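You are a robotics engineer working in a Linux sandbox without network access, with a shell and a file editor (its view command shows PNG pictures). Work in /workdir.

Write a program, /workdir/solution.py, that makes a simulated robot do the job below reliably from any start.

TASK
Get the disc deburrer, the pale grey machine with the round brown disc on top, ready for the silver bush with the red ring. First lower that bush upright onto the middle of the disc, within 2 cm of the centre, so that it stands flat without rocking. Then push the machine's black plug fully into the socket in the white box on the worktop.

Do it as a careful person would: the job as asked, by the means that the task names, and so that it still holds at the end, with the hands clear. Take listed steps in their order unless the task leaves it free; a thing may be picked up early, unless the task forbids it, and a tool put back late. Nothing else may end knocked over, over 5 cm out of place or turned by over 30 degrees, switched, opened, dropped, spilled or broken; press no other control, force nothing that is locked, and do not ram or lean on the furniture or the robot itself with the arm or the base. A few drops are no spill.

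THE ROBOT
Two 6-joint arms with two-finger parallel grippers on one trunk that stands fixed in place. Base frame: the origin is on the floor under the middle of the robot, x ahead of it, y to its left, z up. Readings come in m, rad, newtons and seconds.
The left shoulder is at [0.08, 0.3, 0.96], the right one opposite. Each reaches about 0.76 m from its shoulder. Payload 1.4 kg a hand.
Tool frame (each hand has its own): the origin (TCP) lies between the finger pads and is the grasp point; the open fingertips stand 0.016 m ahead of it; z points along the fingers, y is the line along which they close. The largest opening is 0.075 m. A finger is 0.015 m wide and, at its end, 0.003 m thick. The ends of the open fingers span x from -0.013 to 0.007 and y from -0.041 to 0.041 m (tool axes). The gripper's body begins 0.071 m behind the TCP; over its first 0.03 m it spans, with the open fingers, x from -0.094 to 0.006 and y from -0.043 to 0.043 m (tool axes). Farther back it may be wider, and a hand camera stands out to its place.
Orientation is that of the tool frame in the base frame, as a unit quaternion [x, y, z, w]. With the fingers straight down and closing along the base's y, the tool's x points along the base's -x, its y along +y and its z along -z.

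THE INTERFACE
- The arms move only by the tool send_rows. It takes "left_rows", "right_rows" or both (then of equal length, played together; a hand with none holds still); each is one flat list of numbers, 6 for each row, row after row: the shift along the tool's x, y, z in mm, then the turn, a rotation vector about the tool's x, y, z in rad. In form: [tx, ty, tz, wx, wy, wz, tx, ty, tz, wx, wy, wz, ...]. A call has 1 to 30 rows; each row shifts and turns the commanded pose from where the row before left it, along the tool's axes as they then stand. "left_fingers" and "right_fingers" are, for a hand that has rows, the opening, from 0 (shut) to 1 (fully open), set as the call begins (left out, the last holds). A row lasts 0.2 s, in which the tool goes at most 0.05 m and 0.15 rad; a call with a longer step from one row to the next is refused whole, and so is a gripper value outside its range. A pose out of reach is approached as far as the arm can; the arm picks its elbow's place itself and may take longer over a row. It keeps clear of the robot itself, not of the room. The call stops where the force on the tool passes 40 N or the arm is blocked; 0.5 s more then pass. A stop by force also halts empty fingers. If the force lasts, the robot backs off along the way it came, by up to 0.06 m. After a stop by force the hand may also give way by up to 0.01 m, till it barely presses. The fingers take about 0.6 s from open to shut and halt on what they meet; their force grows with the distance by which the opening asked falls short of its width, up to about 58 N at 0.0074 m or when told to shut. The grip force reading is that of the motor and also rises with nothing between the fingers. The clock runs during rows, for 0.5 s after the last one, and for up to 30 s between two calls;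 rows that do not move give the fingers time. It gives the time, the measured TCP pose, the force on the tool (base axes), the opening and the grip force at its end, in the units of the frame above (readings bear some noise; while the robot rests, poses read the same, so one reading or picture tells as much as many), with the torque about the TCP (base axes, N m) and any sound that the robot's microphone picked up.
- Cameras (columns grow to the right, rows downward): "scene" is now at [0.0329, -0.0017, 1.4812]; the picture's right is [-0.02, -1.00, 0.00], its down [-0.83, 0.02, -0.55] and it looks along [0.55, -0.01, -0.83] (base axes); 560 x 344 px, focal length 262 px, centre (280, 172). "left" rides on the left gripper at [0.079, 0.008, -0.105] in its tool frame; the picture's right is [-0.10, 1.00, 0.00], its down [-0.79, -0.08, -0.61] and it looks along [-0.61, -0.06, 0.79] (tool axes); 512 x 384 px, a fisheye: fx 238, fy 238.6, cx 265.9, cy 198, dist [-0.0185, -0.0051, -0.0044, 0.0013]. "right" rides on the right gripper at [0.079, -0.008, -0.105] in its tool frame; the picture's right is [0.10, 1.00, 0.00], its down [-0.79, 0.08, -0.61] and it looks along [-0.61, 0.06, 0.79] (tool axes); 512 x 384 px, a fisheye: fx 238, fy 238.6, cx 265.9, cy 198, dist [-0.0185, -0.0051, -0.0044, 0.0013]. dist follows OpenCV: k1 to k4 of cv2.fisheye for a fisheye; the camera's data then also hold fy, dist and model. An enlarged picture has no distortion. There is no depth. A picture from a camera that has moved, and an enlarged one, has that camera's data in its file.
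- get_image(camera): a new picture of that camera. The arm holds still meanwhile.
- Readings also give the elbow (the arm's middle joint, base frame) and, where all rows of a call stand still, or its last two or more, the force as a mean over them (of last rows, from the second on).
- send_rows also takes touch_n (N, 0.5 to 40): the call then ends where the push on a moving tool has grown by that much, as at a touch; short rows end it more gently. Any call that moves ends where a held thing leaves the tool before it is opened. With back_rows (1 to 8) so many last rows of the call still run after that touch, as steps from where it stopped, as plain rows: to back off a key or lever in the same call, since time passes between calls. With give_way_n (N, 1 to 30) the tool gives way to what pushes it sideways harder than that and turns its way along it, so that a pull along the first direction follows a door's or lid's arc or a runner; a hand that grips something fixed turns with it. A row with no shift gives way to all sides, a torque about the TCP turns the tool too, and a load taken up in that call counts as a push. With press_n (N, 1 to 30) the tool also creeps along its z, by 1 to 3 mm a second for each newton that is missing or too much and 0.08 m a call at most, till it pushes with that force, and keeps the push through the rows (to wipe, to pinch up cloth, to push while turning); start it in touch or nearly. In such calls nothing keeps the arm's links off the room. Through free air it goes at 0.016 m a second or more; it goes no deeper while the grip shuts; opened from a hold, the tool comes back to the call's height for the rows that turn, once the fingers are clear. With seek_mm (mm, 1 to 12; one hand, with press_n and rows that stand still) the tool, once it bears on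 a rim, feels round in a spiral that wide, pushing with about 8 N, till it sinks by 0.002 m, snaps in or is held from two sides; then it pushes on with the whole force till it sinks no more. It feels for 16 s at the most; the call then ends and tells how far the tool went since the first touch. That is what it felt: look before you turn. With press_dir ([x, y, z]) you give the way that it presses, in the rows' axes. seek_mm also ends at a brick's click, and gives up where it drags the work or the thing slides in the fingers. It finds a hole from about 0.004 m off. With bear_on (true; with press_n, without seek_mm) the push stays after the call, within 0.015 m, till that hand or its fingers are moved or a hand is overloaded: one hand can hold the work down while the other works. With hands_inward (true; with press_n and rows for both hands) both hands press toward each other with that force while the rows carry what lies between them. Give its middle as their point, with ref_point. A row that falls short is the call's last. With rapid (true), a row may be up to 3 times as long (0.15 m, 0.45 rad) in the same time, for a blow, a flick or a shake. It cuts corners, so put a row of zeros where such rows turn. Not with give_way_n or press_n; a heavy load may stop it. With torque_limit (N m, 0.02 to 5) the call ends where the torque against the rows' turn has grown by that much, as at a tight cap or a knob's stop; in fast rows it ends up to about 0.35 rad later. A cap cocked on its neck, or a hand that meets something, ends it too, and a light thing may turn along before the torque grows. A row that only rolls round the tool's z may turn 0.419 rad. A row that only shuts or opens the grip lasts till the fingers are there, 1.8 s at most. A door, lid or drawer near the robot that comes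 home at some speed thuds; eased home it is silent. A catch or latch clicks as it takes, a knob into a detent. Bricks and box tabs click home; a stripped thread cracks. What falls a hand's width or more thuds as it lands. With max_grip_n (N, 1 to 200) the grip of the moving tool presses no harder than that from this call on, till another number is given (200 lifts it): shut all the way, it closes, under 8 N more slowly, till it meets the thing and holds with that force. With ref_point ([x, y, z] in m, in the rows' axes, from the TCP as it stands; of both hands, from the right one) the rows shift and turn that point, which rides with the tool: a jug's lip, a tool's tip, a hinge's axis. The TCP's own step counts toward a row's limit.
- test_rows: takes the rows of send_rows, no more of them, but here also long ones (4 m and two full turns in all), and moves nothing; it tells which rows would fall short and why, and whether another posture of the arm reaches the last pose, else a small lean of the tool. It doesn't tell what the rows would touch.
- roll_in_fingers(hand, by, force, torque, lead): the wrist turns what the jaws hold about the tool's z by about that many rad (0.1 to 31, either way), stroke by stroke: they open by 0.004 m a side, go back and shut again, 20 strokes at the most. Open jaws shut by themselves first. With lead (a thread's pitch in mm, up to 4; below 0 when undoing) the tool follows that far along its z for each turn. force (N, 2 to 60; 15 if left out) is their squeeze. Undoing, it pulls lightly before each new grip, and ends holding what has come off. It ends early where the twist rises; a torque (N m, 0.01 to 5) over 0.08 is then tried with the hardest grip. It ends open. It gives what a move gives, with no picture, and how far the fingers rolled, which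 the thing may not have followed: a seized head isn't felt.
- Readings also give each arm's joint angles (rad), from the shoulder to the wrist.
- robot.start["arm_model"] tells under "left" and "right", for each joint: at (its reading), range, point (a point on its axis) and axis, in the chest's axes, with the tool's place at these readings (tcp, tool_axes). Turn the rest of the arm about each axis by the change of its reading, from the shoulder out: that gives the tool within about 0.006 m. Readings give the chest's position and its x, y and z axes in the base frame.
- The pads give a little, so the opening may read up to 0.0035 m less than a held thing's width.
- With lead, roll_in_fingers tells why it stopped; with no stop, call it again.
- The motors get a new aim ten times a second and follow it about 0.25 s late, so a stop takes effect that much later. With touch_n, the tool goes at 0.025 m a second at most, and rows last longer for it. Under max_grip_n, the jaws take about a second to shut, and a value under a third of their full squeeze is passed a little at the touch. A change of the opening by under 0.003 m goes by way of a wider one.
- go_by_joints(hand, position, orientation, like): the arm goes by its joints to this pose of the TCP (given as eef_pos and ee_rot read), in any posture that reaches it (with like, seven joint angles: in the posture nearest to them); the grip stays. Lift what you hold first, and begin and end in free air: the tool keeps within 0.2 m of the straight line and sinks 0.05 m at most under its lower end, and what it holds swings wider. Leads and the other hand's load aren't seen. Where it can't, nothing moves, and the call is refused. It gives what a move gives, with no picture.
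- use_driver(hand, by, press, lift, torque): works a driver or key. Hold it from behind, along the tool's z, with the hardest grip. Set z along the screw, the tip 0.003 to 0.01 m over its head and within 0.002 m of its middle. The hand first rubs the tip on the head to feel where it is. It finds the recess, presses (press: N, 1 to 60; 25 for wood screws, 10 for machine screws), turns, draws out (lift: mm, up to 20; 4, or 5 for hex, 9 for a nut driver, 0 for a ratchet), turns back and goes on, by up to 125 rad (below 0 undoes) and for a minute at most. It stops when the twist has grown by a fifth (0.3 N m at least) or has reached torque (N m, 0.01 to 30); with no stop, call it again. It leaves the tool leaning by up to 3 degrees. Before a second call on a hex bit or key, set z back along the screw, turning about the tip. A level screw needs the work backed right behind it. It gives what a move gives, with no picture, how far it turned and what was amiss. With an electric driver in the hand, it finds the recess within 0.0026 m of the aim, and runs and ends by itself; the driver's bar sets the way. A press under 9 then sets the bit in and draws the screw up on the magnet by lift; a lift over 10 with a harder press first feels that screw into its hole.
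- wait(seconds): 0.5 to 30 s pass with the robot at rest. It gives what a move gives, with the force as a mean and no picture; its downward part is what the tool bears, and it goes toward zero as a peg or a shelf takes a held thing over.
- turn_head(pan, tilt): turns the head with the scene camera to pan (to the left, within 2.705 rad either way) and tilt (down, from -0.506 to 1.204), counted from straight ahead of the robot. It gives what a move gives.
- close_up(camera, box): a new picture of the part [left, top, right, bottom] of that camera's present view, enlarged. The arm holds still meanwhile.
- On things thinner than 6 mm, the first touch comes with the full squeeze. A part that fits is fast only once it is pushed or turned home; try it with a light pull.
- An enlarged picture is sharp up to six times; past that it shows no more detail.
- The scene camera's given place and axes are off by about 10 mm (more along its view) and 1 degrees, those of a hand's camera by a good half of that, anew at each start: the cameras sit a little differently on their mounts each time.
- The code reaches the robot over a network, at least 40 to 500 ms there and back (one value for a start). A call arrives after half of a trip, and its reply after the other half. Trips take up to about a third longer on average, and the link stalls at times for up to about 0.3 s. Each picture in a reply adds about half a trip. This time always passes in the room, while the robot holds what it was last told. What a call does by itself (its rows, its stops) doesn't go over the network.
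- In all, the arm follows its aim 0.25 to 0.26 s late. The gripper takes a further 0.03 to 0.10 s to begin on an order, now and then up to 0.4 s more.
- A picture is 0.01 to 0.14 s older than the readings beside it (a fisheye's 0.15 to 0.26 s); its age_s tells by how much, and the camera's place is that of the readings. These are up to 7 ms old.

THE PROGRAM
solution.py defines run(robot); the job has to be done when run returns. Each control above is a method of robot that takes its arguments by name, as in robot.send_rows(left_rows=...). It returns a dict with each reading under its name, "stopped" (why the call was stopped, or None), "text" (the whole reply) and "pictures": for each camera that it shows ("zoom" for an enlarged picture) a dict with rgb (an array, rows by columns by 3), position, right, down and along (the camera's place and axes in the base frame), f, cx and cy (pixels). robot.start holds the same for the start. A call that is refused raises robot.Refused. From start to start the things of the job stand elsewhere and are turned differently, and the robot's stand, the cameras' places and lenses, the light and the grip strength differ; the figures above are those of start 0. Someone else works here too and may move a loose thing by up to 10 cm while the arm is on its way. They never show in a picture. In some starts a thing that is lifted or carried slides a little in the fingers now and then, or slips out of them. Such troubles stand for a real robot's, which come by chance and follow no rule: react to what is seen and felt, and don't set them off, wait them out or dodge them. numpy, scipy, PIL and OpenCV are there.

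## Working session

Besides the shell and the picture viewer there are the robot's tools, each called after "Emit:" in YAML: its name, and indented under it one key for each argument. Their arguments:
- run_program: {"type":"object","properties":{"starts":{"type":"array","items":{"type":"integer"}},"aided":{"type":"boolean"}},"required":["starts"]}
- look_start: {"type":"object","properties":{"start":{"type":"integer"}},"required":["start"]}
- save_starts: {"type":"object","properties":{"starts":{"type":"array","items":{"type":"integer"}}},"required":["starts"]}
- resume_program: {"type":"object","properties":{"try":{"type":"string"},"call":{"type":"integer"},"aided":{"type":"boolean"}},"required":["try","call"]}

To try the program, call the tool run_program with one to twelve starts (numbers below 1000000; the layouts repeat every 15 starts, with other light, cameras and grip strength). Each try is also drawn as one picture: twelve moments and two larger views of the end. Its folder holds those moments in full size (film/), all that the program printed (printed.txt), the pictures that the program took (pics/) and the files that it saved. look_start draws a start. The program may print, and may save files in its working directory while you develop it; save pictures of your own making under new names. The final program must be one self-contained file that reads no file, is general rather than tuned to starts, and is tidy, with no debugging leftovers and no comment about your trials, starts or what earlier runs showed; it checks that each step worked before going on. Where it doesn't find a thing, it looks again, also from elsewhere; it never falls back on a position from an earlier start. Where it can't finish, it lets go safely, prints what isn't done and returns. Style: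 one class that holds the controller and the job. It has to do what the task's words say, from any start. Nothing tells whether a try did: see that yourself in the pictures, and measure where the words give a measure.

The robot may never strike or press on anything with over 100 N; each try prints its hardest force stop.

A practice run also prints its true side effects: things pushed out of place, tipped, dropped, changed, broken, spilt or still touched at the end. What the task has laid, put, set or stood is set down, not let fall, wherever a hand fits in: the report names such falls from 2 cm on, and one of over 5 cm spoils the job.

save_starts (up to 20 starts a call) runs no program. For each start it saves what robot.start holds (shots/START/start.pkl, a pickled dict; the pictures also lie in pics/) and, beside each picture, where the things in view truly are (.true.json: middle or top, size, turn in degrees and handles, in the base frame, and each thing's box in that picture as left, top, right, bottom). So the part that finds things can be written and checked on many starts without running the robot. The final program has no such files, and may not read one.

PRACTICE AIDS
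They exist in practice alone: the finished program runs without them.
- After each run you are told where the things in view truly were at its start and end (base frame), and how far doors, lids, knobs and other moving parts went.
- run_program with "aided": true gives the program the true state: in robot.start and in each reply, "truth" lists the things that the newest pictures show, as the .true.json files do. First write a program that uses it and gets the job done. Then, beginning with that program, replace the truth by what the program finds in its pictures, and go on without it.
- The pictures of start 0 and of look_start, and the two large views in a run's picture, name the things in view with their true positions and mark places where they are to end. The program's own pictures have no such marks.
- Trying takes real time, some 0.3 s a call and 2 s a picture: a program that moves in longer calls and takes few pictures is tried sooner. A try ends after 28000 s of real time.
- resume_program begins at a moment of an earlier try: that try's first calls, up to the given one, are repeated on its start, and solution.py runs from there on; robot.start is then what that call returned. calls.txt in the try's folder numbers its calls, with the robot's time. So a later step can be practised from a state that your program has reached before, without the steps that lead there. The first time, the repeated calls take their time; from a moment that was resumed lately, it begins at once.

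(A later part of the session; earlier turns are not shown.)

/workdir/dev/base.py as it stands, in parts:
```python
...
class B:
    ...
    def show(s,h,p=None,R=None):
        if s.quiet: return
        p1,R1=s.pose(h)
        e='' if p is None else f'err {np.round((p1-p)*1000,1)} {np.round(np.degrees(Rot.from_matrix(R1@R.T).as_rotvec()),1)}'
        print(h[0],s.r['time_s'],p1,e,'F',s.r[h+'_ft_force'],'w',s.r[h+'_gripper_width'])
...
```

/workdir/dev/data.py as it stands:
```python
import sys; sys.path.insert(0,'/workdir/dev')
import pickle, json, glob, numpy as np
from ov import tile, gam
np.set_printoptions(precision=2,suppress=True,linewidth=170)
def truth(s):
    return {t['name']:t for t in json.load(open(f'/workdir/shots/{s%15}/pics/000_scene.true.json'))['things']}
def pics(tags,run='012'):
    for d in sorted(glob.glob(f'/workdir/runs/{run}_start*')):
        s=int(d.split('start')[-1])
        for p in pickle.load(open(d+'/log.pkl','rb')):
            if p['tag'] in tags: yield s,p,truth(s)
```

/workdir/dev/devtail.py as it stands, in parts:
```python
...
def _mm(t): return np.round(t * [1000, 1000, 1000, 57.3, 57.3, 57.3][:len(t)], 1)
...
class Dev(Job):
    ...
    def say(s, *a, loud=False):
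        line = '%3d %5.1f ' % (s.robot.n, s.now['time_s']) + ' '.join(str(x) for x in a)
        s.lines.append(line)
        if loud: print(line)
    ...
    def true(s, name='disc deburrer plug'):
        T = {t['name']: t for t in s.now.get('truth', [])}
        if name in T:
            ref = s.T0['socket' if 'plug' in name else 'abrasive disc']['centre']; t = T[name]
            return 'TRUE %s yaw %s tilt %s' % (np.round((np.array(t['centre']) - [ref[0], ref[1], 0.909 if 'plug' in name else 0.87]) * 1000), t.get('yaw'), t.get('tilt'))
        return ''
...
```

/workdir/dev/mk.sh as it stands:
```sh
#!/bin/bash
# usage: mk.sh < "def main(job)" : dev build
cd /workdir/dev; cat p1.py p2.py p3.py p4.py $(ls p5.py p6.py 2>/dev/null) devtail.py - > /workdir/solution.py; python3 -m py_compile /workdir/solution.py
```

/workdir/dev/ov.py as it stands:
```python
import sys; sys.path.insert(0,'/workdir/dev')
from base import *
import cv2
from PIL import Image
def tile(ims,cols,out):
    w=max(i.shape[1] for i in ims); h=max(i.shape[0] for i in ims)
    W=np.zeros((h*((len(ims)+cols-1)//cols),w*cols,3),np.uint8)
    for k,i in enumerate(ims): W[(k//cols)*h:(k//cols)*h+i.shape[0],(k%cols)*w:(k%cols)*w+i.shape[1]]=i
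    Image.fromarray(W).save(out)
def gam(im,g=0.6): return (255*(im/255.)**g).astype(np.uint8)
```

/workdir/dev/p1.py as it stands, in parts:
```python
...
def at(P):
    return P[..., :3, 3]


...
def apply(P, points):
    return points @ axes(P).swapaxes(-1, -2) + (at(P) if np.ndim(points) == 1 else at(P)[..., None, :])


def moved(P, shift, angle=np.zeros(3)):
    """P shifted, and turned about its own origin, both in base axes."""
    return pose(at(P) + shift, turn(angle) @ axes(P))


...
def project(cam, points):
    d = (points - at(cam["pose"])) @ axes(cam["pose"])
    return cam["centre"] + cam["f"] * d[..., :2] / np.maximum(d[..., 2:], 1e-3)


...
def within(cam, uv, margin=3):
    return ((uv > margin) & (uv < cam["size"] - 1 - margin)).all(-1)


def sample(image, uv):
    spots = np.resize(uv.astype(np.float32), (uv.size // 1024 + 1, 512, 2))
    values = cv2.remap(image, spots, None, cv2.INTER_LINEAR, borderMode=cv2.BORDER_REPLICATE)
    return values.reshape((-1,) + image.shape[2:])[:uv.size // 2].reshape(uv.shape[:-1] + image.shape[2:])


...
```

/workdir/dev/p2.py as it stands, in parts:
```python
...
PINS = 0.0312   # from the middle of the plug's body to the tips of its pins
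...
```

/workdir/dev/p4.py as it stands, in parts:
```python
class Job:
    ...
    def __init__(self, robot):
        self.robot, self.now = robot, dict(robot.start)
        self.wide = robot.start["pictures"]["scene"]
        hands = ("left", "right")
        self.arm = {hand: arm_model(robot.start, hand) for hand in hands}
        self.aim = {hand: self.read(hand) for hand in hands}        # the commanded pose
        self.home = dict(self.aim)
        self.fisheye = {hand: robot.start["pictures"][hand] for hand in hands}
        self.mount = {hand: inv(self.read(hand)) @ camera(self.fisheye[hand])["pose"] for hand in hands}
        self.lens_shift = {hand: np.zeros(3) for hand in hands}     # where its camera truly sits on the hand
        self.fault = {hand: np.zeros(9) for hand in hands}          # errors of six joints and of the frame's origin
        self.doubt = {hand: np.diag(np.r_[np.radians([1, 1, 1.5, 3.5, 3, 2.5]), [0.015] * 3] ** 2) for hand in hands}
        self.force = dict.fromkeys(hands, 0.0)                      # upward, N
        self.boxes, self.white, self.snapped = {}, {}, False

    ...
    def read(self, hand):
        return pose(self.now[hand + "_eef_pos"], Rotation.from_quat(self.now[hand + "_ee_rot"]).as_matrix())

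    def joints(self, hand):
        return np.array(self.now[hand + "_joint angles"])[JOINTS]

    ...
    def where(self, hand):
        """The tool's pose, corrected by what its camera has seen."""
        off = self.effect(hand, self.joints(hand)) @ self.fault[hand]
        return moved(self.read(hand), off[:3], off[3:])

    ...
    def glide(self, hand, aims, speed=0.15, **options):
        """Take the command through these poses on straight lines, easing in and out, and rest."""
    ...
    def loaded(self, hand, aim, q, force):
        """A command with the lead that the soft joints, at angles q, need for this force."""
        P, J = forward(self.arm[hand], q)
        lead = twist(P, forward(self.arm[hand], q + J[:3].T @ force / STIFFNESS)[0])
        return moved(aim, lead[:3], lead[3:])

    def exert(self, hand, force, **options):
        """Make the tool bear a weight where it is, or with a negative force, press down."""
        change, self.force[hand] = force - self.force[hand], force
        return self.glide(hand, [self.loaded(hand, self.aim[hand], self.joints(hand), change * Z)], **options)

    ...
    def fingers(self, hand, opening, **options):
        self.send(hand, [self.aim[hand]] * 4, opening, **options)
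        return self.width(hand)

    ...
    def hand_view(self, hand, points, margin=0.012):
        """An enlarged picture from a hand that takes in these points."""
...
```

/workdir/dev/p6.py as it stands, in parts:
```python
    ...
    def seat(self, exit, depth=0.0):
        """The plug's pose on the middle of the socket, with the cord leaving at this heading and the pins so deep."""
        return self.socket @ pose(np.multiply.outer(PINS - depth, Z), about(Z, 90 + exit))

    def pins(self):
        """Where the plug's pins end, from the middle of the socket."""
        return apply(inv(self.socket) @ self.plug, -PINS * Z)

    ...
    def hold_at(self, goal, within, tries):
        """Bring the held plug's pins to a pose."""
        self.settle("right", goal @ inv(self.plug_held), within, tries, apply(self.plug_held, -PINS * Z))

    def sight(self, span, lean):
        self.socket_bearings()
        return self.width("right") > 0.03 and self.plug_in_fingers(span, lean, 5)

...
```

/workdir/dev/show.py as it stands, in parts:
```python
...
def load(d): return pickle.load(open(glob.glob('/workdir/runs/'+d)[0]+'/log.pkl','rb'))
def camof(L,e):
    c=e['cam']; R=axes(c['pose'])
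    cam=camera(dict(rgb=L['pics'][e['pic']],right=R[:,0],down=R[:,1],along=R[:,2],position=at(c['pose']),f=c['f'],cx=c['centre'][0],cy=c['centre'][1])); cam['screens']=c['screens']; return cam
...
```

```bash
cd /workdir/dev; cat p6.py; cat show.py
```

```text
    # ------------------------------------------------------------ the plug (right hand)

    def socket_bearings(self, margin=0.012):
        corners = apply(self.socket, grid((-0.042, 0.042), (-0.042, 0.042), [0]))
        cam = self.hand_view("right", corners, margin)
        if self.bearings("right", cam, find_socket, self.socket):
            self.white["right"] = self.plate_colour(cam)
            return True
        return False

    def plate_colour(self, cam):
        uv = project(cam, apply(self.socket, 0.033 * about(Z, np.arange(12) * 30) @ X))
        return np.median(sample(cam["rgb"], uv), 0)

    def plug_in(self, cam, name, poses, sigma, trust):
        """Take the plug's pose from a picture. Tells whether it shows."""
        cam["screens"] = [self.boxes["socket"], self.boxes["case"]]
        found = find_plug(cam, poses, self.white[name], sigma, self.plug, trust)
        if found["score"]:
            P = found["pose"]
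            self.say('plug %s %.2f %.2f w%.0f' % (self.tag, found['score'], found['plain'], found['worth']), _mm(apply(P, -0.0103 * Z) - at(self.socket)), 'yaw %.0f tilt %.0f' % (heading(P[:3, 0]), tilt(P)), self.true())
        if found["score"] < 0.55 or found["worth"] < 8:
            return False
        self.plug = found["pose"]
        return True

    def plug_from_head(self):
        """Search all that the cord reaches, with the hand aside."""
        self.go("right", hand_pose(at(self.socket) + [-0.08, -0.15, 0.12], 45, 45))
        self.tag = 'aside'
        self.socket_bearings(0.05)
        centre = at(self.socket) + [0.07, 0, 0]
        cam = self.head_view(centre, 0.3)
        self.white["scene"], self.plug = self.plate_colour(cam), pose(centre)
        places = self.surface(centre, 0.11, 0.004)
        places = places[places[:, 2] < self.socket[2, 3] + 0.001]
        for lean in (0, 45):
            self.tag = 'head'
            poses = resting(places, leanings(lean, 15)[:, None] @ about(Z, np.arange(0, 180, 15)))
            if self.plug_in(cam, "scene", poses, spread((0.005, 0.005, 0.002), 8), 0):
                self.tag = 'head2'
                if self.plug_near(self.head_view(at(self.plug), 0.15), "scene", 0.016, 1):
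                    return
        raise RuntimeError("the plug is not to be seen")

    def plug_near(self, cam, name, span, trust):
        poses = resting(self.surface(at(self.plug), span, 0.004), leanings(45, 15)[:, None] @ about(Z, np.arange(0, 180, 15)))
        poses = np.concatenate([poses, self.seat(0, np.arange(0, 0.02, 0.002))])
        return self.plug_in(cam, name, poses, spread((0.005, 0.005, 0.002), 8), trust)

    def plug_at_hand(self, span):
        self.socket_bearings()
        return self.plug_near(self.hand_view("right", at(self.plug), 0.035 + span), "right", span, 3)

    def plug_in_fingers(self, span, lean, trust):
        """Find how the plug lies in the fingers."""
        self.plug = self.where("right") @ self.plug_held
        offsets = np.arange(-span, span + 0.001, 0.003)
        places = apply(self.where("right"), at(self.plug_held) * [1, 0, 1] + grid(offsets, (-0.002, 0, 0.002), offsets))
        turns = leanings(lean, 10)[:, None] @ about(Z, np.arange(-lean, lean + 1, 10))
        poses = pose(places[:, None, None], axes(self.plug) @ turns).reshape(-1, 4, 4)
        if not self.plug_in(self.hand_view("right", at(self.plug) - 0.005 * Z, 0.045), "right", poses, spread(0.004, 6), trust):
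            return False
        self.plug_held = inv(self.where("right")) @ self.plug
        self.say('held', _mm(at(self.plug_held)), 'axis', _mm(self.plug_held[1, :3]), self.width('right'))
        return True

    def prospects(self, held):
        """For ways of holding the plug: the cost of the best next step, and the plug's heading at it."""
        exits = np.arange(-120, 151, 10)
        fingers = inv(held)[:, :3, 2]
        lean = np.degrees(np.arctan2(norm(fingers[:, :2], axis=1), -fingers[:, 2]))
        azimuth = (heading(fingers)[:, None] + exits + 90 + 180) % 360 - 180
        azimuths, leans = np.arange(-60, 111, 5), np.arange(10, 76, 5)
        table = self.strain("right", hand_pose(at(self.socket) + 0.022 * Z, azimuths[:, None], leans) @ pose(-GRIP), 0.05)
        i, j = np.round((azimuth + 60) / 5).astype(int), np.round((lean[:, None] - 10) / 5).astype(int)
        cost = np.pad(table, 1, constant_values=99)[np.clip(i + 1, 0, len(azimuths) + 1), np.clip(j + 1, 0, len(leans) + 1)]
        root = apply(self.machine, CORD_ROOT)
        pull = norm(at(self.socket) + [0.008, 0, 0.033] + 0.033 * about(Z, exits) @ X - root, axis=1)
        cost = cost + np.where(exits == 0, 0, 1.5 + ((exits - 15) / 80) ** 2 + np.exp((pull - 0.135) / 0.008))
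        return cost.min(1), exits[cost.argmin(1)]

    def plan_plug(self, tried):
        """Choose how to grip the plug: flat on its sides, over a diagonal, or by a corner beside the cord."""
        azimuth, lean, roll = grid(np.arange(-50, 101, 5), np.arange(15, 66, 5), np.arange(-30, 31, 10)).T
        hands = hand_pose(at(self.plug) + 0.003 * self.plug[:3, 2], azimuth, lean, roll)
        lines = unit(np.array([[1, 0, 0], [0.9, 1, 0], [-0.9, 1, 0], [0, 1, 0]])) @ axes(self.plug).T
        cosines = hands[:, :3, 1] @ lines.T
        costs = [0, 0.4, 0.4, 1.0] + (np.degrees(np.arccos(np.abs(cosines).clip(0, 1))) / [25, 14, 14, 14]) ** 2
        kind, every = costs.argmin(1), np.arange(len(hands))
        line = lines[kind] * np.sign(cosines[every, kind])[:, None]
        plugs = moved(self.plug, 0, np.cross(line, hands[:, :3, 1]))
        back = np.cross(line, self.plug[:3, 2])
        back *= -np.sign((back * hands[:, :3, 2]).sum(1, keepdims=True))
        hands = moved(hands, 0.018 * back * (kind == 3)[:, None]) @ pose(-GRIP)
        opening = np.array([0.058, 0.068, 0.068, 0.056])[kind]
        future, exits = self.prospects(inv(hands) @ plugs)
        cost = costs.min(1) + future + (roll / 40) ** 2
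        for before in tried:
            cost += 0.5 * np.exp(-(norm(twist(before, hands) / spread(0.02, 20), axis=1)) ** 2)
        use = np.argsort(cost)[:1200]
        strain = self.strain("right", hands[use], opening[use], 0.045)
        best = use[np.argmin(cost[use] + strain)]
        self.say('plan', 'ADDB'[kind[best]], 'e %.0f' % heading(-self.plug[:3, 1]), azimuth[best], lean[best], roll[best], 'cost %.2f future %.2f strain %.2f' % (costs[best].min(), future[best], strain[np.argmin(cost[use] + strain)]), 'next', exits[best], loud=True)
        self.plug_held = inv(hands[best]) @ plugs[best]
        return hands[best], opening[best]

    def take_plug(self, tried):
        """Grip and lift the plug. Tells whether it is seen in the fingers."""
        for _ in range(3):
            planned = self.plug
            grip, opening = self.plan_plug(tried)
            here = self.where("right")
            self.go("right", moved(here, max(0, grip[2, 3] + 0.06 - here[2, 3]) * Z), moved(grip, 0.05 * Z), opening=opening)
            self.settle("right", moved(grip, 0.045 * Z), 0.003, 3)
            self.tag = 'hover'
            if not self.plug_at_hand(0.024):
                return False
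            if norm(twist(planned, self.plug) / spread(0.012, 10)) < 1:
                break
        tried.append(grip)
        grip = moved(grip, at(self.plug) - at(planned))
        self.settle("right", moved(grip, 0.025 * Z), 0.002, 3)
        self.settle("right", grip, 0.002, 4)
        self.say('at', self.true()); self.snap(self.hand_view("right", at(self.plug), 0.05), 'at')
        width = self.fingers("right", 0)
        self.say('width', width, self.true(), loud=True)
        if not 0.03 < width < 0.058:
            return False
        rise = max(0.015, self.socket[2, 3] + PINS + 0.012 - self.plug[2, 3])
        self.tag = 'lifted'
        return self.go("right", moved(grip, rise * Z), speed=0.06) and self.plug_in_fingers(0.009, 40, 3)

    def seat(self, exit, depth=0.0):
        """The plug's pose on the middle of the socket, with the cord leaving at this heading and the pins so deep."""
        return self.socket @ pose(np.multiply.outer(PINS - depth, Z), about(Z, 90 + exit))

    def pins(self):
        """Where the plug's pins end, from the middle of the socket."""
        return apply(inv(self.socket) @ self.plug, -PINS * Z)

    def entered(self):
        return norm(self.pins()[:2]) < 0.005 and self.pins()[2] < -0.004 and tilt(self.plug) < 12

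    def hold_at(self, goal, within, tries):
        """Bring the held plug's pins to a pose."""
        self.settle("right", goal @ inv(self.plug_held), within, tries, apply(self.plug_held, -PINS * Z))

    def sight(self, span, lean):
        self.socket_bearings()
        return self.width("right") > 0.03 and self.plug_in_fingers(span, lean, 5)

    def put_plug(self):
        """Put the held plug into the socket, or if the hand cannot turn it that far, stand it there better turned."""
        exit = self.prospects(self.plug_held[None])[1][0]
        goal = moved(self.seat(exit), 0.008 * X * (exit != 0))
        self.say('put', exit, loud=True)
        self.tag = 'over'
        if not self.go("right", moved(goal, 0.012 * Z) @ inv(self.plug_held), speed=0.06):
            return
        self.hold_at(moved(goal, 0.008 * Z), (0.003, 0.003, 0.005), 3)
        if not self.sight(0.006, 20):
            return
        if exit != 0:
            self.hold_at(moved(goal, 0.001 * Z), 0.003, 3)
            self.exert("right", -1, speed=0.03)
            return
        for miss in (0, 1, -1):
            self.hold_at(moved(goal, [0.002 * miss, 0, 0.004]), (0.001, 0.001, 0.004), 5)
            self.tag = 'aim'
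            if not self.sight(0.003, 10):
                return
            self.hold_at(moved(goal, [0.002 * miss, 0, 0.002]), (0.001, 0.001, 0.004), 5)
            self.say('aimed', _mm(apply(self.where('right') @ self.plug_held, -PINS * Z) - at(self.socket)), self.true(), loud=True)
            self.glide("right", [moved(self.aim["right"], -0.006 * Z)], 0.02)
            self.exert("right", -9, speed=0.05)
            self.tag = 'pushed'
            if not self.sight(0.003, 10):
                return
            self.say('pushed', _mm(self.pins()), self.true(), loud=True)
            self.exert("right", 0)
            if self.entered():
                return

    def press_home(self):
        """Push on the plug's back with the shut fingertips."""
        tip, top = np.array([0.005, 0, 0.016]), apply(self.plug, 0.012 * Z)
        azimuth, lean = grid(np.arange(-20, 41, 5), np.arange(10, 60, 5)).T
        poses = hand_pose(np.r_[at(self.socket)[:2], top[2]], azimuth, lean) @ pose(-tip)
        goal = poses[np.argmin(self.strain("right", poses, 0.0) + (lean / 70) ** 2)]
        self.go("right", moved(goal, 0.025 * Z), speed=0.08)
        self.fingers("right", 0)
        self.settle("right", moved(goal, 0.01 * Z), (0.003, 0.003, 0.005), 2, tip)
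        self.socket_bearings()
        self.settle("right", moved(goal, 0.003 * Z), (0.0015, 0.0015, 0.004), 4, tip)
        self.glide("right", [moved(self.aim["right"], -0.006 * Z)], 0.03)
        for f in PUSH:
            ok = self.exert("right", f, speed=0.1)
            self.say(f, 'tip', _mm(apply(self.where('right'), tip) - at(self.socket)), 'lag %.0f' % (1000 * norm(at(self.aim['right']) - at(self.read('right')))), self.now['right_ft_force'], self.true(), loud=True)
            if not ok or self.snapped:
                break
        self.exert("right", 0)
        self.go("right", moved(goal, 0.03 * Z), speed=0.08)
        return self.snapped

    def plug_up(self):
        self.raise_hand("right")
        self.calibrate("right", -1)
        self.plug_from_head()
        tried = []
        for _ in range(6):
            if self.entered():
                self.press_home()
                return
            if self.take_plug(tried):
                self.put_plug()
            self.fingers("right", 0.068)
            self.force["right"] = 0.0
            self.say('open', self.true(), loud=True)
            here = self.where("right")
            self.plug = here @ self.plug_held if self.width("right") < 0 else self.plug
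            self.go("right", moved(here, max(0.005, self.plug[2, 3] + 0.05 - here[2, 3]) * Z), speed=0.06)
            self.tag = 'left'
            if not self.plug_at_hand(0.032):
                self.plug_from_head()
        raise RuntimeError("the plug is not in its socket")
# show.py run_dir [fn substr] [first:last] : tiles the logged fits
exec(open('/workdir/dev/dv.py').read())
import glob
SH=dict(find_socket='socket_outline',find_machine='machine_outline',find_bush='bush_outline',find_plug='plug_outline',find_held_plug='held_outline')
def load(d): return pickle.load(open(glob.glob('/workdir/runs/'+d)[0]+'/log.pkl','rb'))
def camof(L,e):
    c=e['cam']; R=axes(c['pose'])
    cam=camera(dict(rgb=L['pics'][e['pic']],right=R[:,0],down=R[:,1],along=R[:,2],position=at(c['pose']),f=c['f'],cx=c['centre'][0],cy=c['centre'][1])); cam['screens']=c['screens']; return cam
def picture(L,k,size=360,marks=True):
    rgb=L['pics'][k]; im=gam(rgb,0.7).copy(); txt=''
    for e in L['log']:
        if e['pic']!=k: continue
        o=e['out']; o=o[0][0] if isinstance(o,tuple) else o
        txt=txt or '%d t%.0f %s'%(k,e['t'],e['tag'])
        if o and o['pose'] is not None:
            txt+=' %s%.2f'%(e['fn'][5],o['score'])
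            _,uv,_,_,_,w,_=seen_as(camof(L,e),globals()[SH[e['fn']]],o['pose'])
            for q in uv[w>0]*marks: cv2.circle(im,tuple(int(round(x*16)) for x in q),16,(0,255,0) if e['fn'] in('find_socket','find_machine') else (255,0,255),-1,cv2.LINE_AA,4)
    if rgb.shape[0]!=344: im=im[::-1,::-1]
    im=cv2.resize(im,None,fx=size/im.shape[1],fy=size/im.shape[1],interpolation=cv2.INTER_AREA).copy()
    cv2.putText(im,txt,(3,14),0,0.45,(0,0,0),3); cv2.putText(im,txt,(3,14),0,0.45,(255,255,0),1)
    return im
if __name__=='__main__':
    ims=[]; size=int(sys.argv[1])
    for spec in sys.argv[2:]:
        d,_,sel=spec.partition('@'); L=load(d); ks=list(range(len(L['pics'])))
        if sel: ks=eval('ks[%s]'%sel) if ':' in sel else [ks[int(i)] for i in sel.split(',')]
        ims+=[picture(L,k,size) for k in ks]
    tile(ims,max(1,min(len(ims),1300//size)),'/workdir/dev/t.png')
```

View /workdir/runs/022_start12/film.png

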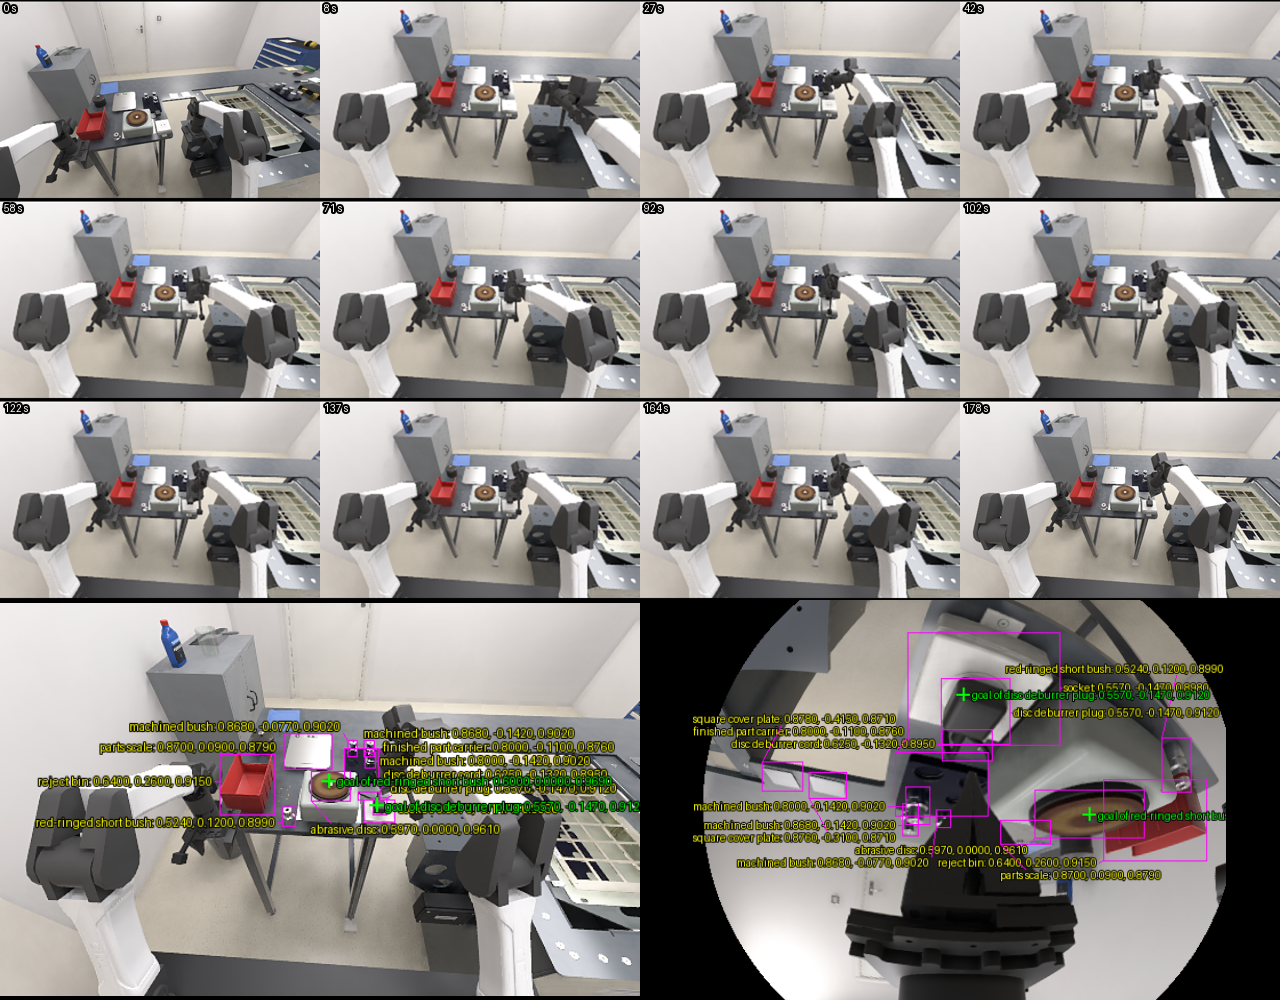

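```bash
cd /workdir; cat runs/022_start12/lines.txt | cut -c1-200 | tail -75
```

```text
 38  52.3 held [-0.8  0.  14.5] axis [987.6 154.7  25. ] 0.0354
 38  52.3 put 0
 40  59.7 settle right True 1 [ 1.   0.9  0.3 -0.2 -0.3 -0.1] lead [-7.2  2.3  6.1  0.6  0.6  0.5]
 41  59.7 bearings right True 0.82 1.00 [ 0.8 -0.7 -0.3 -0.4 -0.1 -0. ]
 42  59.7 plug over 0.81 0.88 w24 [-3.   0.  29.7] yaw 97 tilt 3 TRUE [-4.  0. 31.] yaw 97.0 tilt 3
 42  59.7 held [ 1.9  0.5 10.9] axis [999.9  11.4   4.4] 0.0354
 45  65.5 settle right True 3 [-0.3  0.8  0.6  0.1 -0.   0. ] lead [-1.8 -0.2  6.6  0.  -0.5 -0. ]
 46  65.5 bearings right True 0.70 1.00 [-0.3  1.2 -0.  -0.   0.   0. ]
 47  65.5 plug aim 0.84 0.85 w25 [-1.6  1.6 26.1] yaw 89 tilt 1 TRUE [-1.  2. 27.] yaw 89.0 tilt 0
 47  65.5 held [2.2 0.  9.7] axis [999.9  14.3  -0.2] 0.0354
 49  69.3 settle right True 2 [-0.4  0.2  1.2  0.  -0.3 -0.1] lead [-0.4 -1.4  1.8 -0.3  0.4  0.3]
 49  69.3 aimed [-0.2  0.2  3.2] TRUE [ 0.  2. 26.] yaw 89.0 tilt 0
 52  73.9 bearings right False 0.50 1.00 [0. 0. 0. 0. 0. 0.]
 53  73.9 plug pushed 0.77 0.83 w20 [-1.1  1.5 10.7] yaw 96 tilt 2 TRUE [ 0.  0. 15.] yaw 90.0 tilt 1
 53  73.9 held [ 2.1  1.7 10.2] axis [ 993.  -112.6  -35.2] 0.0354
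 53  73.9 pushed [ -1.5   2.  -10.2] TRUE [ 0.  0. 15.] yaw 90.0 tilt 1
 55  78.8 open TRUE [39.  1. 19.] yaw 80.0 tilt 17
 57  80.5 bearings right True 0.78 1.00 [-0.7  1.4  0.3 -0.   0.   0.1]
 58  80.5 plug left 0.62 0.70 w12 [31.6 -1.8 20.9] yaw 76 tilt 14 TRUE [39.  1. 19.] yaw 80.0 tilt 17
 58  80.5 plan A e -12 -10 40 0 cost 0.15 future 0.22 strain 0.08 next 0
 60  86.4 settle right True 1 [ 0.8  0.5  2.8  0.1 -0.4 -0.4] lead [-0.9 -2.  -5.7 -0.4  1.1 -0.5]
 61  86.4 bearings right True 0.68 1.00 [-0.3  0.8  2.2  0.  -0.1  0.1]
 62  86.4 plug hover 0.74 0.73 w21 [34.8  1.  20.8] yaw 80 tilt 12 TRUE [39.  1. 19.] yaw 80.0 tilt 17
 63  90.0 settle right True 1 [-1.7 -0.9 -0.3 -0.2  0.5 -0.2] lead [ 0.7 -1.2 -5.3 -0.2  0.6 -0.3]
 67  95.1 settle right False 4 [ 1.4  0.2  2.4  0.2 -0.5  0.1] lead [-0.1 -1.8  8.8  0.3 -0.6 -0.1]
 67  95.1 at TRUE [39.  1. 19.] yaw 80.0 tilt 17
 69  97.1 width 0.0373 TRUE [40.  2. 20.] yaw 80.0 tilt 16
 71  98.2 plug lifted 0.85 0.73 w24 [33.2  0.6 27.3] yaw 78 tilt 13 TRUE [36.  0. 26.] yaw 80.0 tilt 15
 71  98.2 held [ 3.1 -1.  12.1] axis [989.5   9.7 144.2] 0.0373
 71  98.2 put 0
 73 103.6 settle right True 1 [-0.8 -0.  -2.   0.3  0.4  0.1] lead [-3.5 -1.1 10.2  0.5 -0.2  0.5]
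 74 103.6 bearings right True 0.66 1.00 [ 0.3 -0.3 -1.2 -0.   0.1 -0.3]
 75 103.6 plug over 0.86 0.82 w29 [-0.7 -0.8 26. ] yaw 89 tilt 0 TRUE [ 2.  0. 26.] yaw 90.0 tilt 2
 75 103.6 held [ 3.1 -1.5 11.7] axis [990.1   3.  140.2] 0.037
 77 107.4 settle right True 2 [ 0.2 -0.1  2.8  0.4 -0.2  0.1] lead [-3.1  0.   6.4 -0.2  0.1  0.3]
 78 107.4 bearings right True 0.70 1.00 [ 0.7 -1.5  0.3 -0.  -0.  -0.2]
 79 107.4 plug aim 0.82 0.83 w27 [ 0.7 -0.7 27.9] yaw 89 tilt 1 TRUE [ 3.  0. 28.] yaw 90.0 tilt 2
 79 107.4 held [ 3.5 -0.8 11.8] axis [990.3   0.6 138.7] 0.037
 82 112.0 settle right True 3 [ 0.4 -0.4  0.2 -0.2  0.1 -0.1] lead [-4.5  0.4 -2.3 -0.2  1.1  0.3]
 82 112.0 aimed [ 0.3 -0.5  2.2] TRUE [ 3.  0. 23.] yaw 90.0 tilt 2
 85 116.1 bearings right True 0.67 1.00 [ 1.  -0.5  4.   0.1 -0.4 -0.1]
 86 116.1 plug pushed 0.85 0.81 w27 [ 2.4 -0.1 21.8] yaw 88 tilt 0 TRUE [ 5.  0. 21.] yaw 90.0 tilt 3
 86 116.1 held [ 3.7 -0.6 11.9] axis [990.9   3.  134.6] 0.037
 86 116.1 pushed [ 2.6 -0.   0.9] TRUE [ 5.  0. 21.] yaw 90.0 tilt 3
 92 124.7 settle right False 5 [ 3.4  0.9  0.6  0.2 -0.7  0.1] lead [-7.9 -0.1 -4.4 -0.   2.1  0.6]
 93 124.7 bearings right True 0.65 1.00 [-0.7 -0.1 -3.  -0.1  0.3 -0. ]
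 94 124.7 plug aim 0.85 0.80 w27 [ 5.1  1.1 22. ] yaw 89 tilt 1 TRUE [ 7.  1. 22.] yaw 90.0 tilt 2
 94 124.7 held [ 3.7 -0.6 12.4] axis [992.6  -7.4 121.3] 0.0367
 98 130.5 settle right True 4 [ 0.2  0.   0.2 -0.   0.1 -0.2] lead [-4.6  2.  -3.2 -0.1  1.   0.4]
 98 130.5 aimed [ 2.2 -0.   2.1] TRUE [ 4.  0. 23.] yaw 89.0 tilt 2
101 134.7 bearings right True 0.65 1.00 [ 0.8 -0.1  3.1  0.1 -0.3 -0. ]
102 134.7 plug pushed 0.85 0.80 w27 [ 4.8  0.9 21.8] yaw 89 tilt 1 TRUE [ 7.  1. 21.] yaw 89.0 tilt 3
102 134.7 held [ 3.6 -0.5 12.1] axis [993.3 -10.5 114.9] 0.0367
102 134.7 pushed [5.2 1.2 0.9] TRUE [ 7.  1. 21.] yaw 89.0 tilt 3
108 143.1 settle right True 5 [ 0.5  0.6 -0.2 -0.1  0.   0.1] lead [-5.7 -0.3 -2.8 -0.   1.4  0.6]
109 143.1 bearings right True 0.54 1.00 [-1.   0.4 -3.2 -0.   0.3  0. ]
110 143.1 plug aim 0.86 0.81 w28 [-2.8  0.4 21.5] yaw 87 tilt 1 TRUE [ 0.  1. 21.] yaw 89.0 tilt 2
110 143.1 held [ 3.7 -1.  11.9] axis [991.9  13.4 126.3] 0.0367
113 147.7 settle right True 3 [-0.1 -0.6 -1.1  0.2  0.1  0.2] lead [-4.4  1.5  2.1  0.9  0.9  0.5]
113 147.7 aimed [-2.2 -0.5  0.9] TRUE [ 0.  1. 21.] yaw 91.0 tilt 2
116 151.9 bearings right False 0.44 1.00 [0. 0. 0. 0. 0. 0.]
117 151.9 plug pushed 0.85 0.83 w28 [-4.2 -0.7  9.9] yaw 88 tilt 1 TRUE [-1.  0. 12.] yaw 90.0 tilt 2
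117 151.9 held [ 3.6 -0.8 12.6] axis [992.7  18.  119.6] 0.0367
117 151.9 pushed [ -4.5  -0.6 -11. ] TRUE [-1.  0. 12.] yaw 90.0 tilt 2
119 156.4 open TRUE [-1.  0. 12.] yaw 90.0 tilt 3
121 158.1 bearings right False 0.44 1.00 [0. 0. 0. 0. 0. 0.]
122 158.1 plug left 0.81 0.88 w29 [-1.6 -1.  10.6] yaw 88 tilt 3 TRUE [-1.  0. 12.] yaw 90.0 tilt 3
125 165.7 settle right True 1 [ 0.2 -0.7  0.6 -0.3  0.1 -0.3] lead [-0.3  1.7 -1.9  0.2  0.3  0.6]
126 165.7 bearings right False 0.39 1.00 [0. 0. 0. 0. 0. 0.]
127 167.3 settle right True 1 [-0.2 -1.   0.2 -0.3  0.5  0.1] lead [-0.1  2.6 -2.1  0.6 -0.2  0.5]
129 170.2 -8 tip [-0.9  0.1 30.3] lag 49 [2.1, 0.8, 9.3] TRUE [-1.  0.  9.] yaw 90.0 tilt 2
130 171.7 -14 tip [-1.1 -1.4 26.5] lag 82 [-0.2, -1.2, 15.6] TRUE [0. 0. 8.] yaw 90.0 tilt 1
131 173.0 -18 tip [-1.8 -1.8 23. ] lag 103 [-4.5, -1.9, 18.3] TRUE [0. 0. 7.] yaw 90.0 tilt 1
132 174.2 SEND right True None ['heard: snap']
132 174.2 -21 tip [-3.1 -0.9 16. ] lag 114 [-1.0, -1.0, 22.1] TRUE [0. 0. 3.] yaw 90.0 tilt 0
```

```bash
cd /workdir/dev; python3 - <<'E'
s=open('p6.py').read()
s=s.replace('''        cam = self.hand_view("right", corners, margin)
''','''        cam = self.hand_view("right", corners, margin)
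        cam["screens"] = [(self.plug, (0.02, 0.022, 0.014))]
''')
open('p6.py','w').write(s)
s=open('p4.py').read()
s=s.replace("self.boxes, self.white, self.snapped = {}, {}, False","self.boxes, self.white, self.snapped, self.plug = {}, {}, False, np.eye(4)")
open('p4.py','w').write(s)
E
cat > exp6.py <<'E'
RESUME=('022_start12',79)
PUSH=(-8,-14,-18,-21,-24,-27,-30)
def main(job):
    job.sight(0.003,10)
    goal=job.seat(0)
    def rep(t): job.say(t, _mm(apply(job.where('right') @ job.plug_held, -PINS * Z) - at(job.socket)), job.now['right_ft_force'], job.true(), loud=True)
    job.hold_at(moved(goal,[-0.007,0,0.002]),(0.001,0.001,0.004),5); rep('aimed')
    job.glide('right',[moved(job.aim['right'],-0.004*Z)],0.02); rep('low')
    job.exert('right',-3,speed=0.05); rep('3N')
    job.sight(0.003,10); job.say('seen',_mm(job.pins()),loud=True)
    for k in range(6):
        job.glide('right',[job.loaded('right',job.aim['right'],job.joints('right'),0.7*X)],0.03); rep('fx %.1f'%(0.7*k+.7))
    job.sight(0.003,10); job.say('seen',_mm(job.pins()),loud=True)
    job.glide('right',[job.loaded('right',job.aim['right'],job.joints('right'),-3.2*X)],0.03); rep('back')
    for f in (-7,-10,-13,-16):
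        job.exert('right',f,speed=0.05); rep(f)
    job.sight(0.003,10); job.say('seen',_mm(job.pins()),_mm(at(job.plug_held)),loud=True)
    job.glide('right',[job.loaded('right',moved(job.read('right'),0.0004*16*Z),job.joints('right'),-1.5*Z)],0.05); rep('eased')
    job.sight(0.003,10); job.say('seen',_mm(job.pins()),loud=True)
    job.fingers('right',0.06); rep('open')
E
bash mk.sh < exp6.py
```

```text
(no output)
```

Emit:
resume_program:
  try: "022_start12"
  call: 79
  aided: true

```text
start 12: the program ran to its end; ended at 142 s after 27 calls; force stops 0; side effects: none; picture: runs/023_start12/film.png
truly, at the start (base frame, m): red-ringed short bush middle [0.524, 0.12, 0.899], turned -163.0 degrees; abrasive disc middle [0.597, 0.0, 0.961], turned to 0.0 degrees (shut 0.0, open 360.0); disc deburrer plug middle [0.671, -0.136, 0.891], turned 96.0 degrees; socket middle [0.557, -0.147, 0.898], turned 90.0 degrees; reject bin middle [0.64, 0.26, 0.915], turned 90.0 degrees; suction head middle [0.595, -0.53, 0.89], turned 90.0 degrees; vent button middle [0.595, -0.53, 0.922], slid to -0.0 (shut 0.0, open 0.003); machined bush middle [0.8, -0.142, 0.902], turned 90.0 degrees; finished part carrier middle [0.8, -0.11, 0.876], turned 90.0 degrees
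truly, at the end (base frame, m): red-ringed short bush middle [0.524, 0.12, 0.899], turned -163.0 degrees; abrasive disc middle [0.597, 0.0, 0.961], turned to 0.0 degrees (shut 0.0, open 360.0); disc deburrer plug middle [0.557, -0.147, 0.918], turned 90.0 degrees; socket middle [0.557, -0.147, 0.898], turned 90.0 degrees; disc deburrer cord middle [0.625, -0.132, 0.9]; reject bin middle [0.64, 0.26, 0.915], turned 90.0 degrees; machined bush middle [0.8, -0.142, 0.902], turned 90.0 degrees; finished part carrier middle [0.8, -0.11, 0.876], turned 90.0 degrees; machined bush middle [0.868, -0.142, 0.902], turned 90.0 degrees; machined bush middle [0.868, -0.077, 0.902], turned 90.0 degrees; suction head middle [0.595, -0.53, 0.89], turned 90.0 degrees; parts scale middle [0.87, 0.09, 0.879], turned 90.0 degrees; square cover plate middle [0.878, -0.415, 0.871], turned 91.0 degrees
truly, parts that move: abrasive disc turns from 0 (shut) to 360 (open) degrees: 0 at the start, 0 to 0 on the way, 0 at the end; vent button slides from 0 (shut) to 3 (open) mm: -0 at the start, -0 to -0 on the way, -0 at the end
 83 112.0 aimed [-6.3 -0.3  1.8] [5.6, 0.6, -0.6] TRUE [-3.  0. 22.] yaw 90.0 tilt 2
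 84 113.2 low [-4.3  0.4  0.4] [7.9, 1.1, 0.8] TRUE [-2.  0. 20.] yaw 90.0 tilt 2
 85 114.7 3N [-4.1  0.2 -1.5] [6.7, 1.2, 2.4] TRUE [-1.  0. 19.] yaw 90.0 tilt 3
 87 114.7 seen [-3.5 -0.3 -1.3]
 88 117.5 fx 0.7 [-3.4 -0.8 -1.6] [1.2, 0.1, -1.4] TRUE [-1.  0. 19.] yaw 89.0 tilt 3
 89 118.8 fx 1.4 [-3.  -1.7 -2.8] [0.9, -0.2, 0.1] TRUE [-1.  0. 18.] yaw 89.0 tilt 3
 90 120.0 fx 2.1 [-2.7 -1.9 -2.8] [0.3, 0.5, -1.0] TRUE [-1.  0. 17.] yaw 89.0 tilt 3
 91 121.3 fx 2.8 [-2.5 -1.8 -2.5] [1.6, 0.2, 0.5] TRUE [-1.  0. 18.] yaw 89.0 tilt 3
 92 122.6 fx 3.5 [-2.1 -1.9 -2. ] [0.6, 0.7, 0.4] TRUE [-1.  0. 18.] yaw 89.0 tilt 3
 93 123.9 fx 4.2 [-1.4 -3.3 -1.9] [-0.1, 0.6, 0.3] TRUE [-1.  0. 18.] yaw 89.0 tilt 3
 95 123.9 seen [-2.9 -0.6 -2.3]
 96 127.5 back [-4.8  1.7 -3.3] [0.4, 0.5, -1.3] TRUE [-1.  0. 18.] yaw 89.0 tilt 3
 97 129.2 -7 [-4.9  1.9 -4.8] [5.0, 1.6, 4.5] TRUE [-1.  0. 17.] yaw 89.0 tilt 3
 98 130.6 -10 [-5.9  1.  -7.4] [2.2, 1.2, 5.7] TRUE [-1.  0. 16.] yaw 89.0 tilt 3
 99 132.1 -13 [ -7.3   0.9 -10.3] [-0.9, -0.5, 7.1] TRUE [-1.  0. 14.] yaw 90.0 tilt 2
100 133.6 -16 [ -7.4   1.3 -16.4] [-0.3, -1.2, 10.6] TRUE [-1.  0.  9.] yaw 90.0 tilt 2
102 133.6 seen [ -6.6   1.3 -16.6] [ 3.2 -0.7 12.5]
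103 138.3 eased [ -3.2   0.5 -12.1] [-0.4, 0.0, 0.5] TRUE [0. 0. 9.] yaw 90.0 tilt 1
105 138.3 seen [ -2.4   0.2 -11.8]
106 141.6 open [ -7.9  -1.2 -13.7] [-4.4, -1.7, -0.9] TRUE [0. 0. 9.] yaw 90.0 tilt 1
```

```bash
cd /workdir; grep -E "bearings|plug " runs/023_start12/lines.txt | cut -c1-160; cd dev; OMP_NUM_THREADS=1 python3 show.py 420 '023_start12@0,1,2,3,6,7'
```

```text
 80 107.9 bearings right True 0.84 0.69 [ 0.1 -0.1  0.2  0.   0.  -0.1]
 81 107.9 plug aim 0.83 0.82 w27 [ 0.6 -0.7 28.2] yaw 89 tilt 1 TRUE [ 3.  0. 28.] yaw 90.0 tilt 2
 86 114.7 bearings right True 0.70 0.70 [ 0.4 -0.5  0.6 -0.  -0.1 -0.1]
 87 114.7 plug aim 0.86 0.82 w28 [-3.8 -0.2 19.6] yaw 88 tilt 1 TRUE [-1.  0. 19.] yaw 90.0 tilt 3
 94 123.9 bearings right True 0.72 0.44 [-1.3  2.3 -0.4  0.1  0.2  0.2]
 95 123.9 plug aim 0.87 0.82 w28 [-3.3 -0.6 18.6] yaw 87 tilt 1 TRUE [-1.  0. 18.] yaw 89.0 tilt 3
101 133.6 bearings right False 0.46 0.38 [0. 0. 0. 0. 0. 0.]
102 133.6 plug aim 0.87 0.82 w28 [-6.2  1.3  4.3] yaw 89 tilt 1 TRUE [-1.  0.  9.] yaw 90.0 tilt 2
104 138.3 bearings right True 0.70 0.31 [ 1.  -0.5  0.4 -0.1 -0.   0.2]
105 138.3 plug aim 0.89 0.82 w29 [-2.1  0.1  9.1] yaw 89 tilt 1 TRUE [0. 0. 9.] yaw 90.0 tilt 1
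```

View /workdir/dev/t.png

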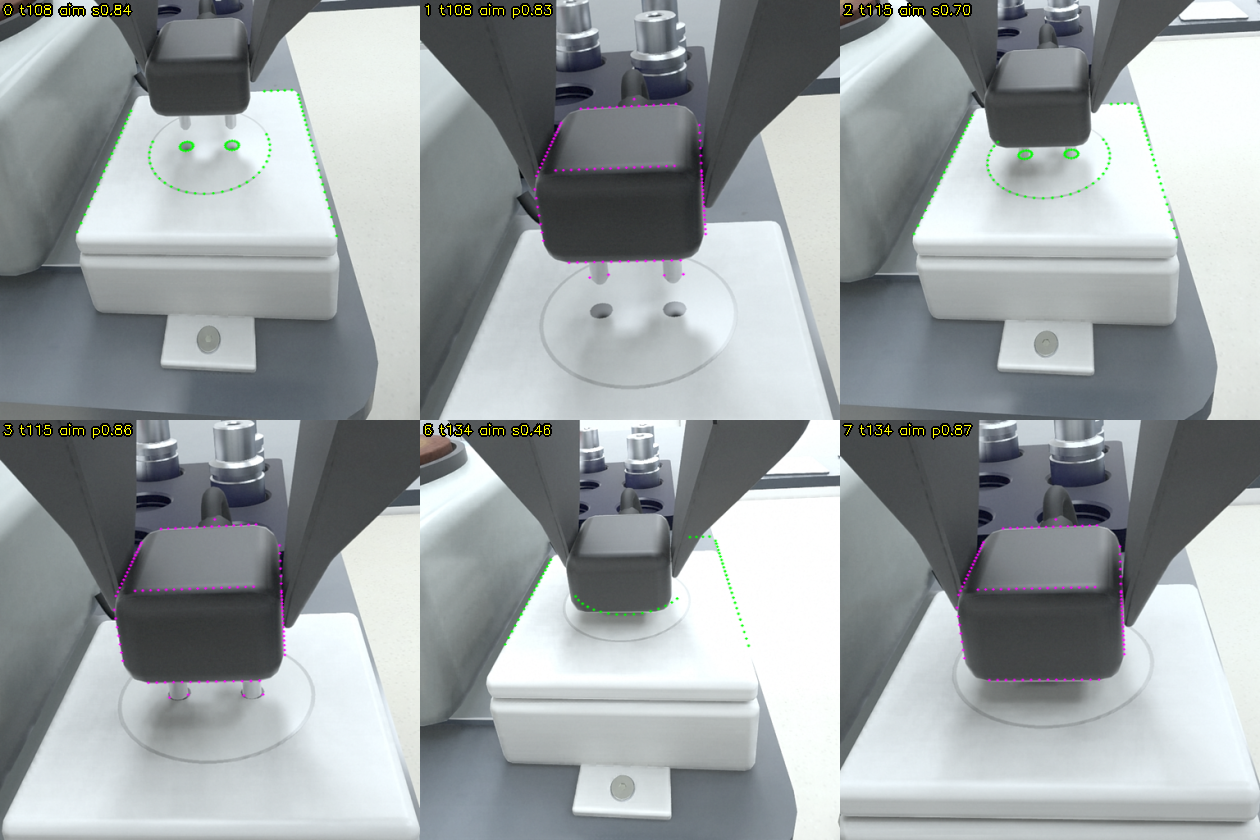

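```bash
cd /workdir/dev; cat dv.py; cat > t_seam.py <<'E'
exec(open('/workdir/dev/show.py').read().split("if __name__")[0])
rows=[]
for d in ('022_start12','022_start6','022_start25'):
    L=load(d)
    for e in L['log']:
        if e['fn']=='find_socket' and e['out']['score']>0.72:
            cam=camof(L,e); P=e['out']['pose']; eye=apply(inv(P),at(cam['pose']))
            for out,al in ((-X,Y),(-Y,X),(Y,X)):
                if eye@out<0.08: continue
                zs=np.arange(-0.02,-0.002,0.0002)
                pts=apply(P,(out*0.042+np.linspace(-0.03,0.03,15)[:,None,None]*al+zs[:,None]*Z).reshape(-1,3))
                uv=project(cam,pts)
                if not within(cam,uv).all(): continue
                g=sample(cam['grey'],uv).reshape(15,-1).mean(0)
                el=np.degrees(np.arctan2(eye[2]+0.01,eye@out-0.042))
                rows.append((el,zs[g.argmin()]*1000,g.min()/np.median(g)))
rows=np.array(sorted(rows)); print(np.round(rows[::3],2))
E
OMP_NUM_THREADS=1 python3 t_seam.py
```

```text
import pickle, sys, time
exec(open('/workdir/dev/p1.py').read()); exec(open('/workdir/dev/p2.py').read()); exec(open('/workdir/dev/p3.py').read())
from ov import tile, gam
from data import truth, pics
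np.set_printoptions(precision=2,suppress=True,linewidth=170)
def crop(rgb,cam,c,items,ppm=2.4,n=220,flip=False,g=0.7):
    u=project(cam,c); k=ppm*1000/scale(cam,c)
    M=np.array([[k,0,0],[0,k,0]],float)*(-1 if flip else 1); M[:,2]=n/2-M[:,:2]@u
    im=gam(cv2.warpAffine(rgb,M,(n,n),flags=cv2.INTER_CUBIC),g)
    for shape,P,col in items:
        _,uv,_,_,_,w,_=seen_as(cam,shape,P)
        for q in uv[w>0]@M[:,:2].T+M[:,2]:
            cv2.circle(im,tuple(int(round(x*16)) for x in q),10,col,-1,cv2.LINE_AA,4)
    return im
def yaw(P): return np.degrees(np.arctan2(P[1,0],P[0,0]))
def tune(keys,items,shape,sigma,rounds=3,step=0.0008,reach=0.0015,steps={},**kw):
    """items: [cam,P]"""
    def ev(keep=False):
        tot=0
        for it in items:
            f=fit(it[0],shape,it[1],sigma,reach,prior=it[2] if len(it)>2 else None,**kw); tot+=f['score']
            if keep: it[1]=f['pose']
        return tot/len(items)
    best=ev(True)
    for r in range(rounds):
        for k in keys:
            for d in(1,-1):
                d*=steps.get(k,step)/2**r; mv=False
                while True:
                    G[k]+=d; s=ev()
                    if s>best+3e-4: best=ev(True); mv=True
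                    else: G[k]-=d; break
                if mv: break
        print('%.3f'%best,{k:round(G[k]*1000,2) for k in keys},flush=True)
[[ 34.22  -8.2    0.82]
 [ 38.68  -8.6    0.69]
 [ 42.16  -8.6    0.51]
 [ 44.72  -8.4    0.64]
 [ 48.35  -8.8    0.79]
 [ 54.48  -9.2    0.88]
 [ 64.92  -8.     0.84]
 [ 79.46 -20.     0.79]]
```

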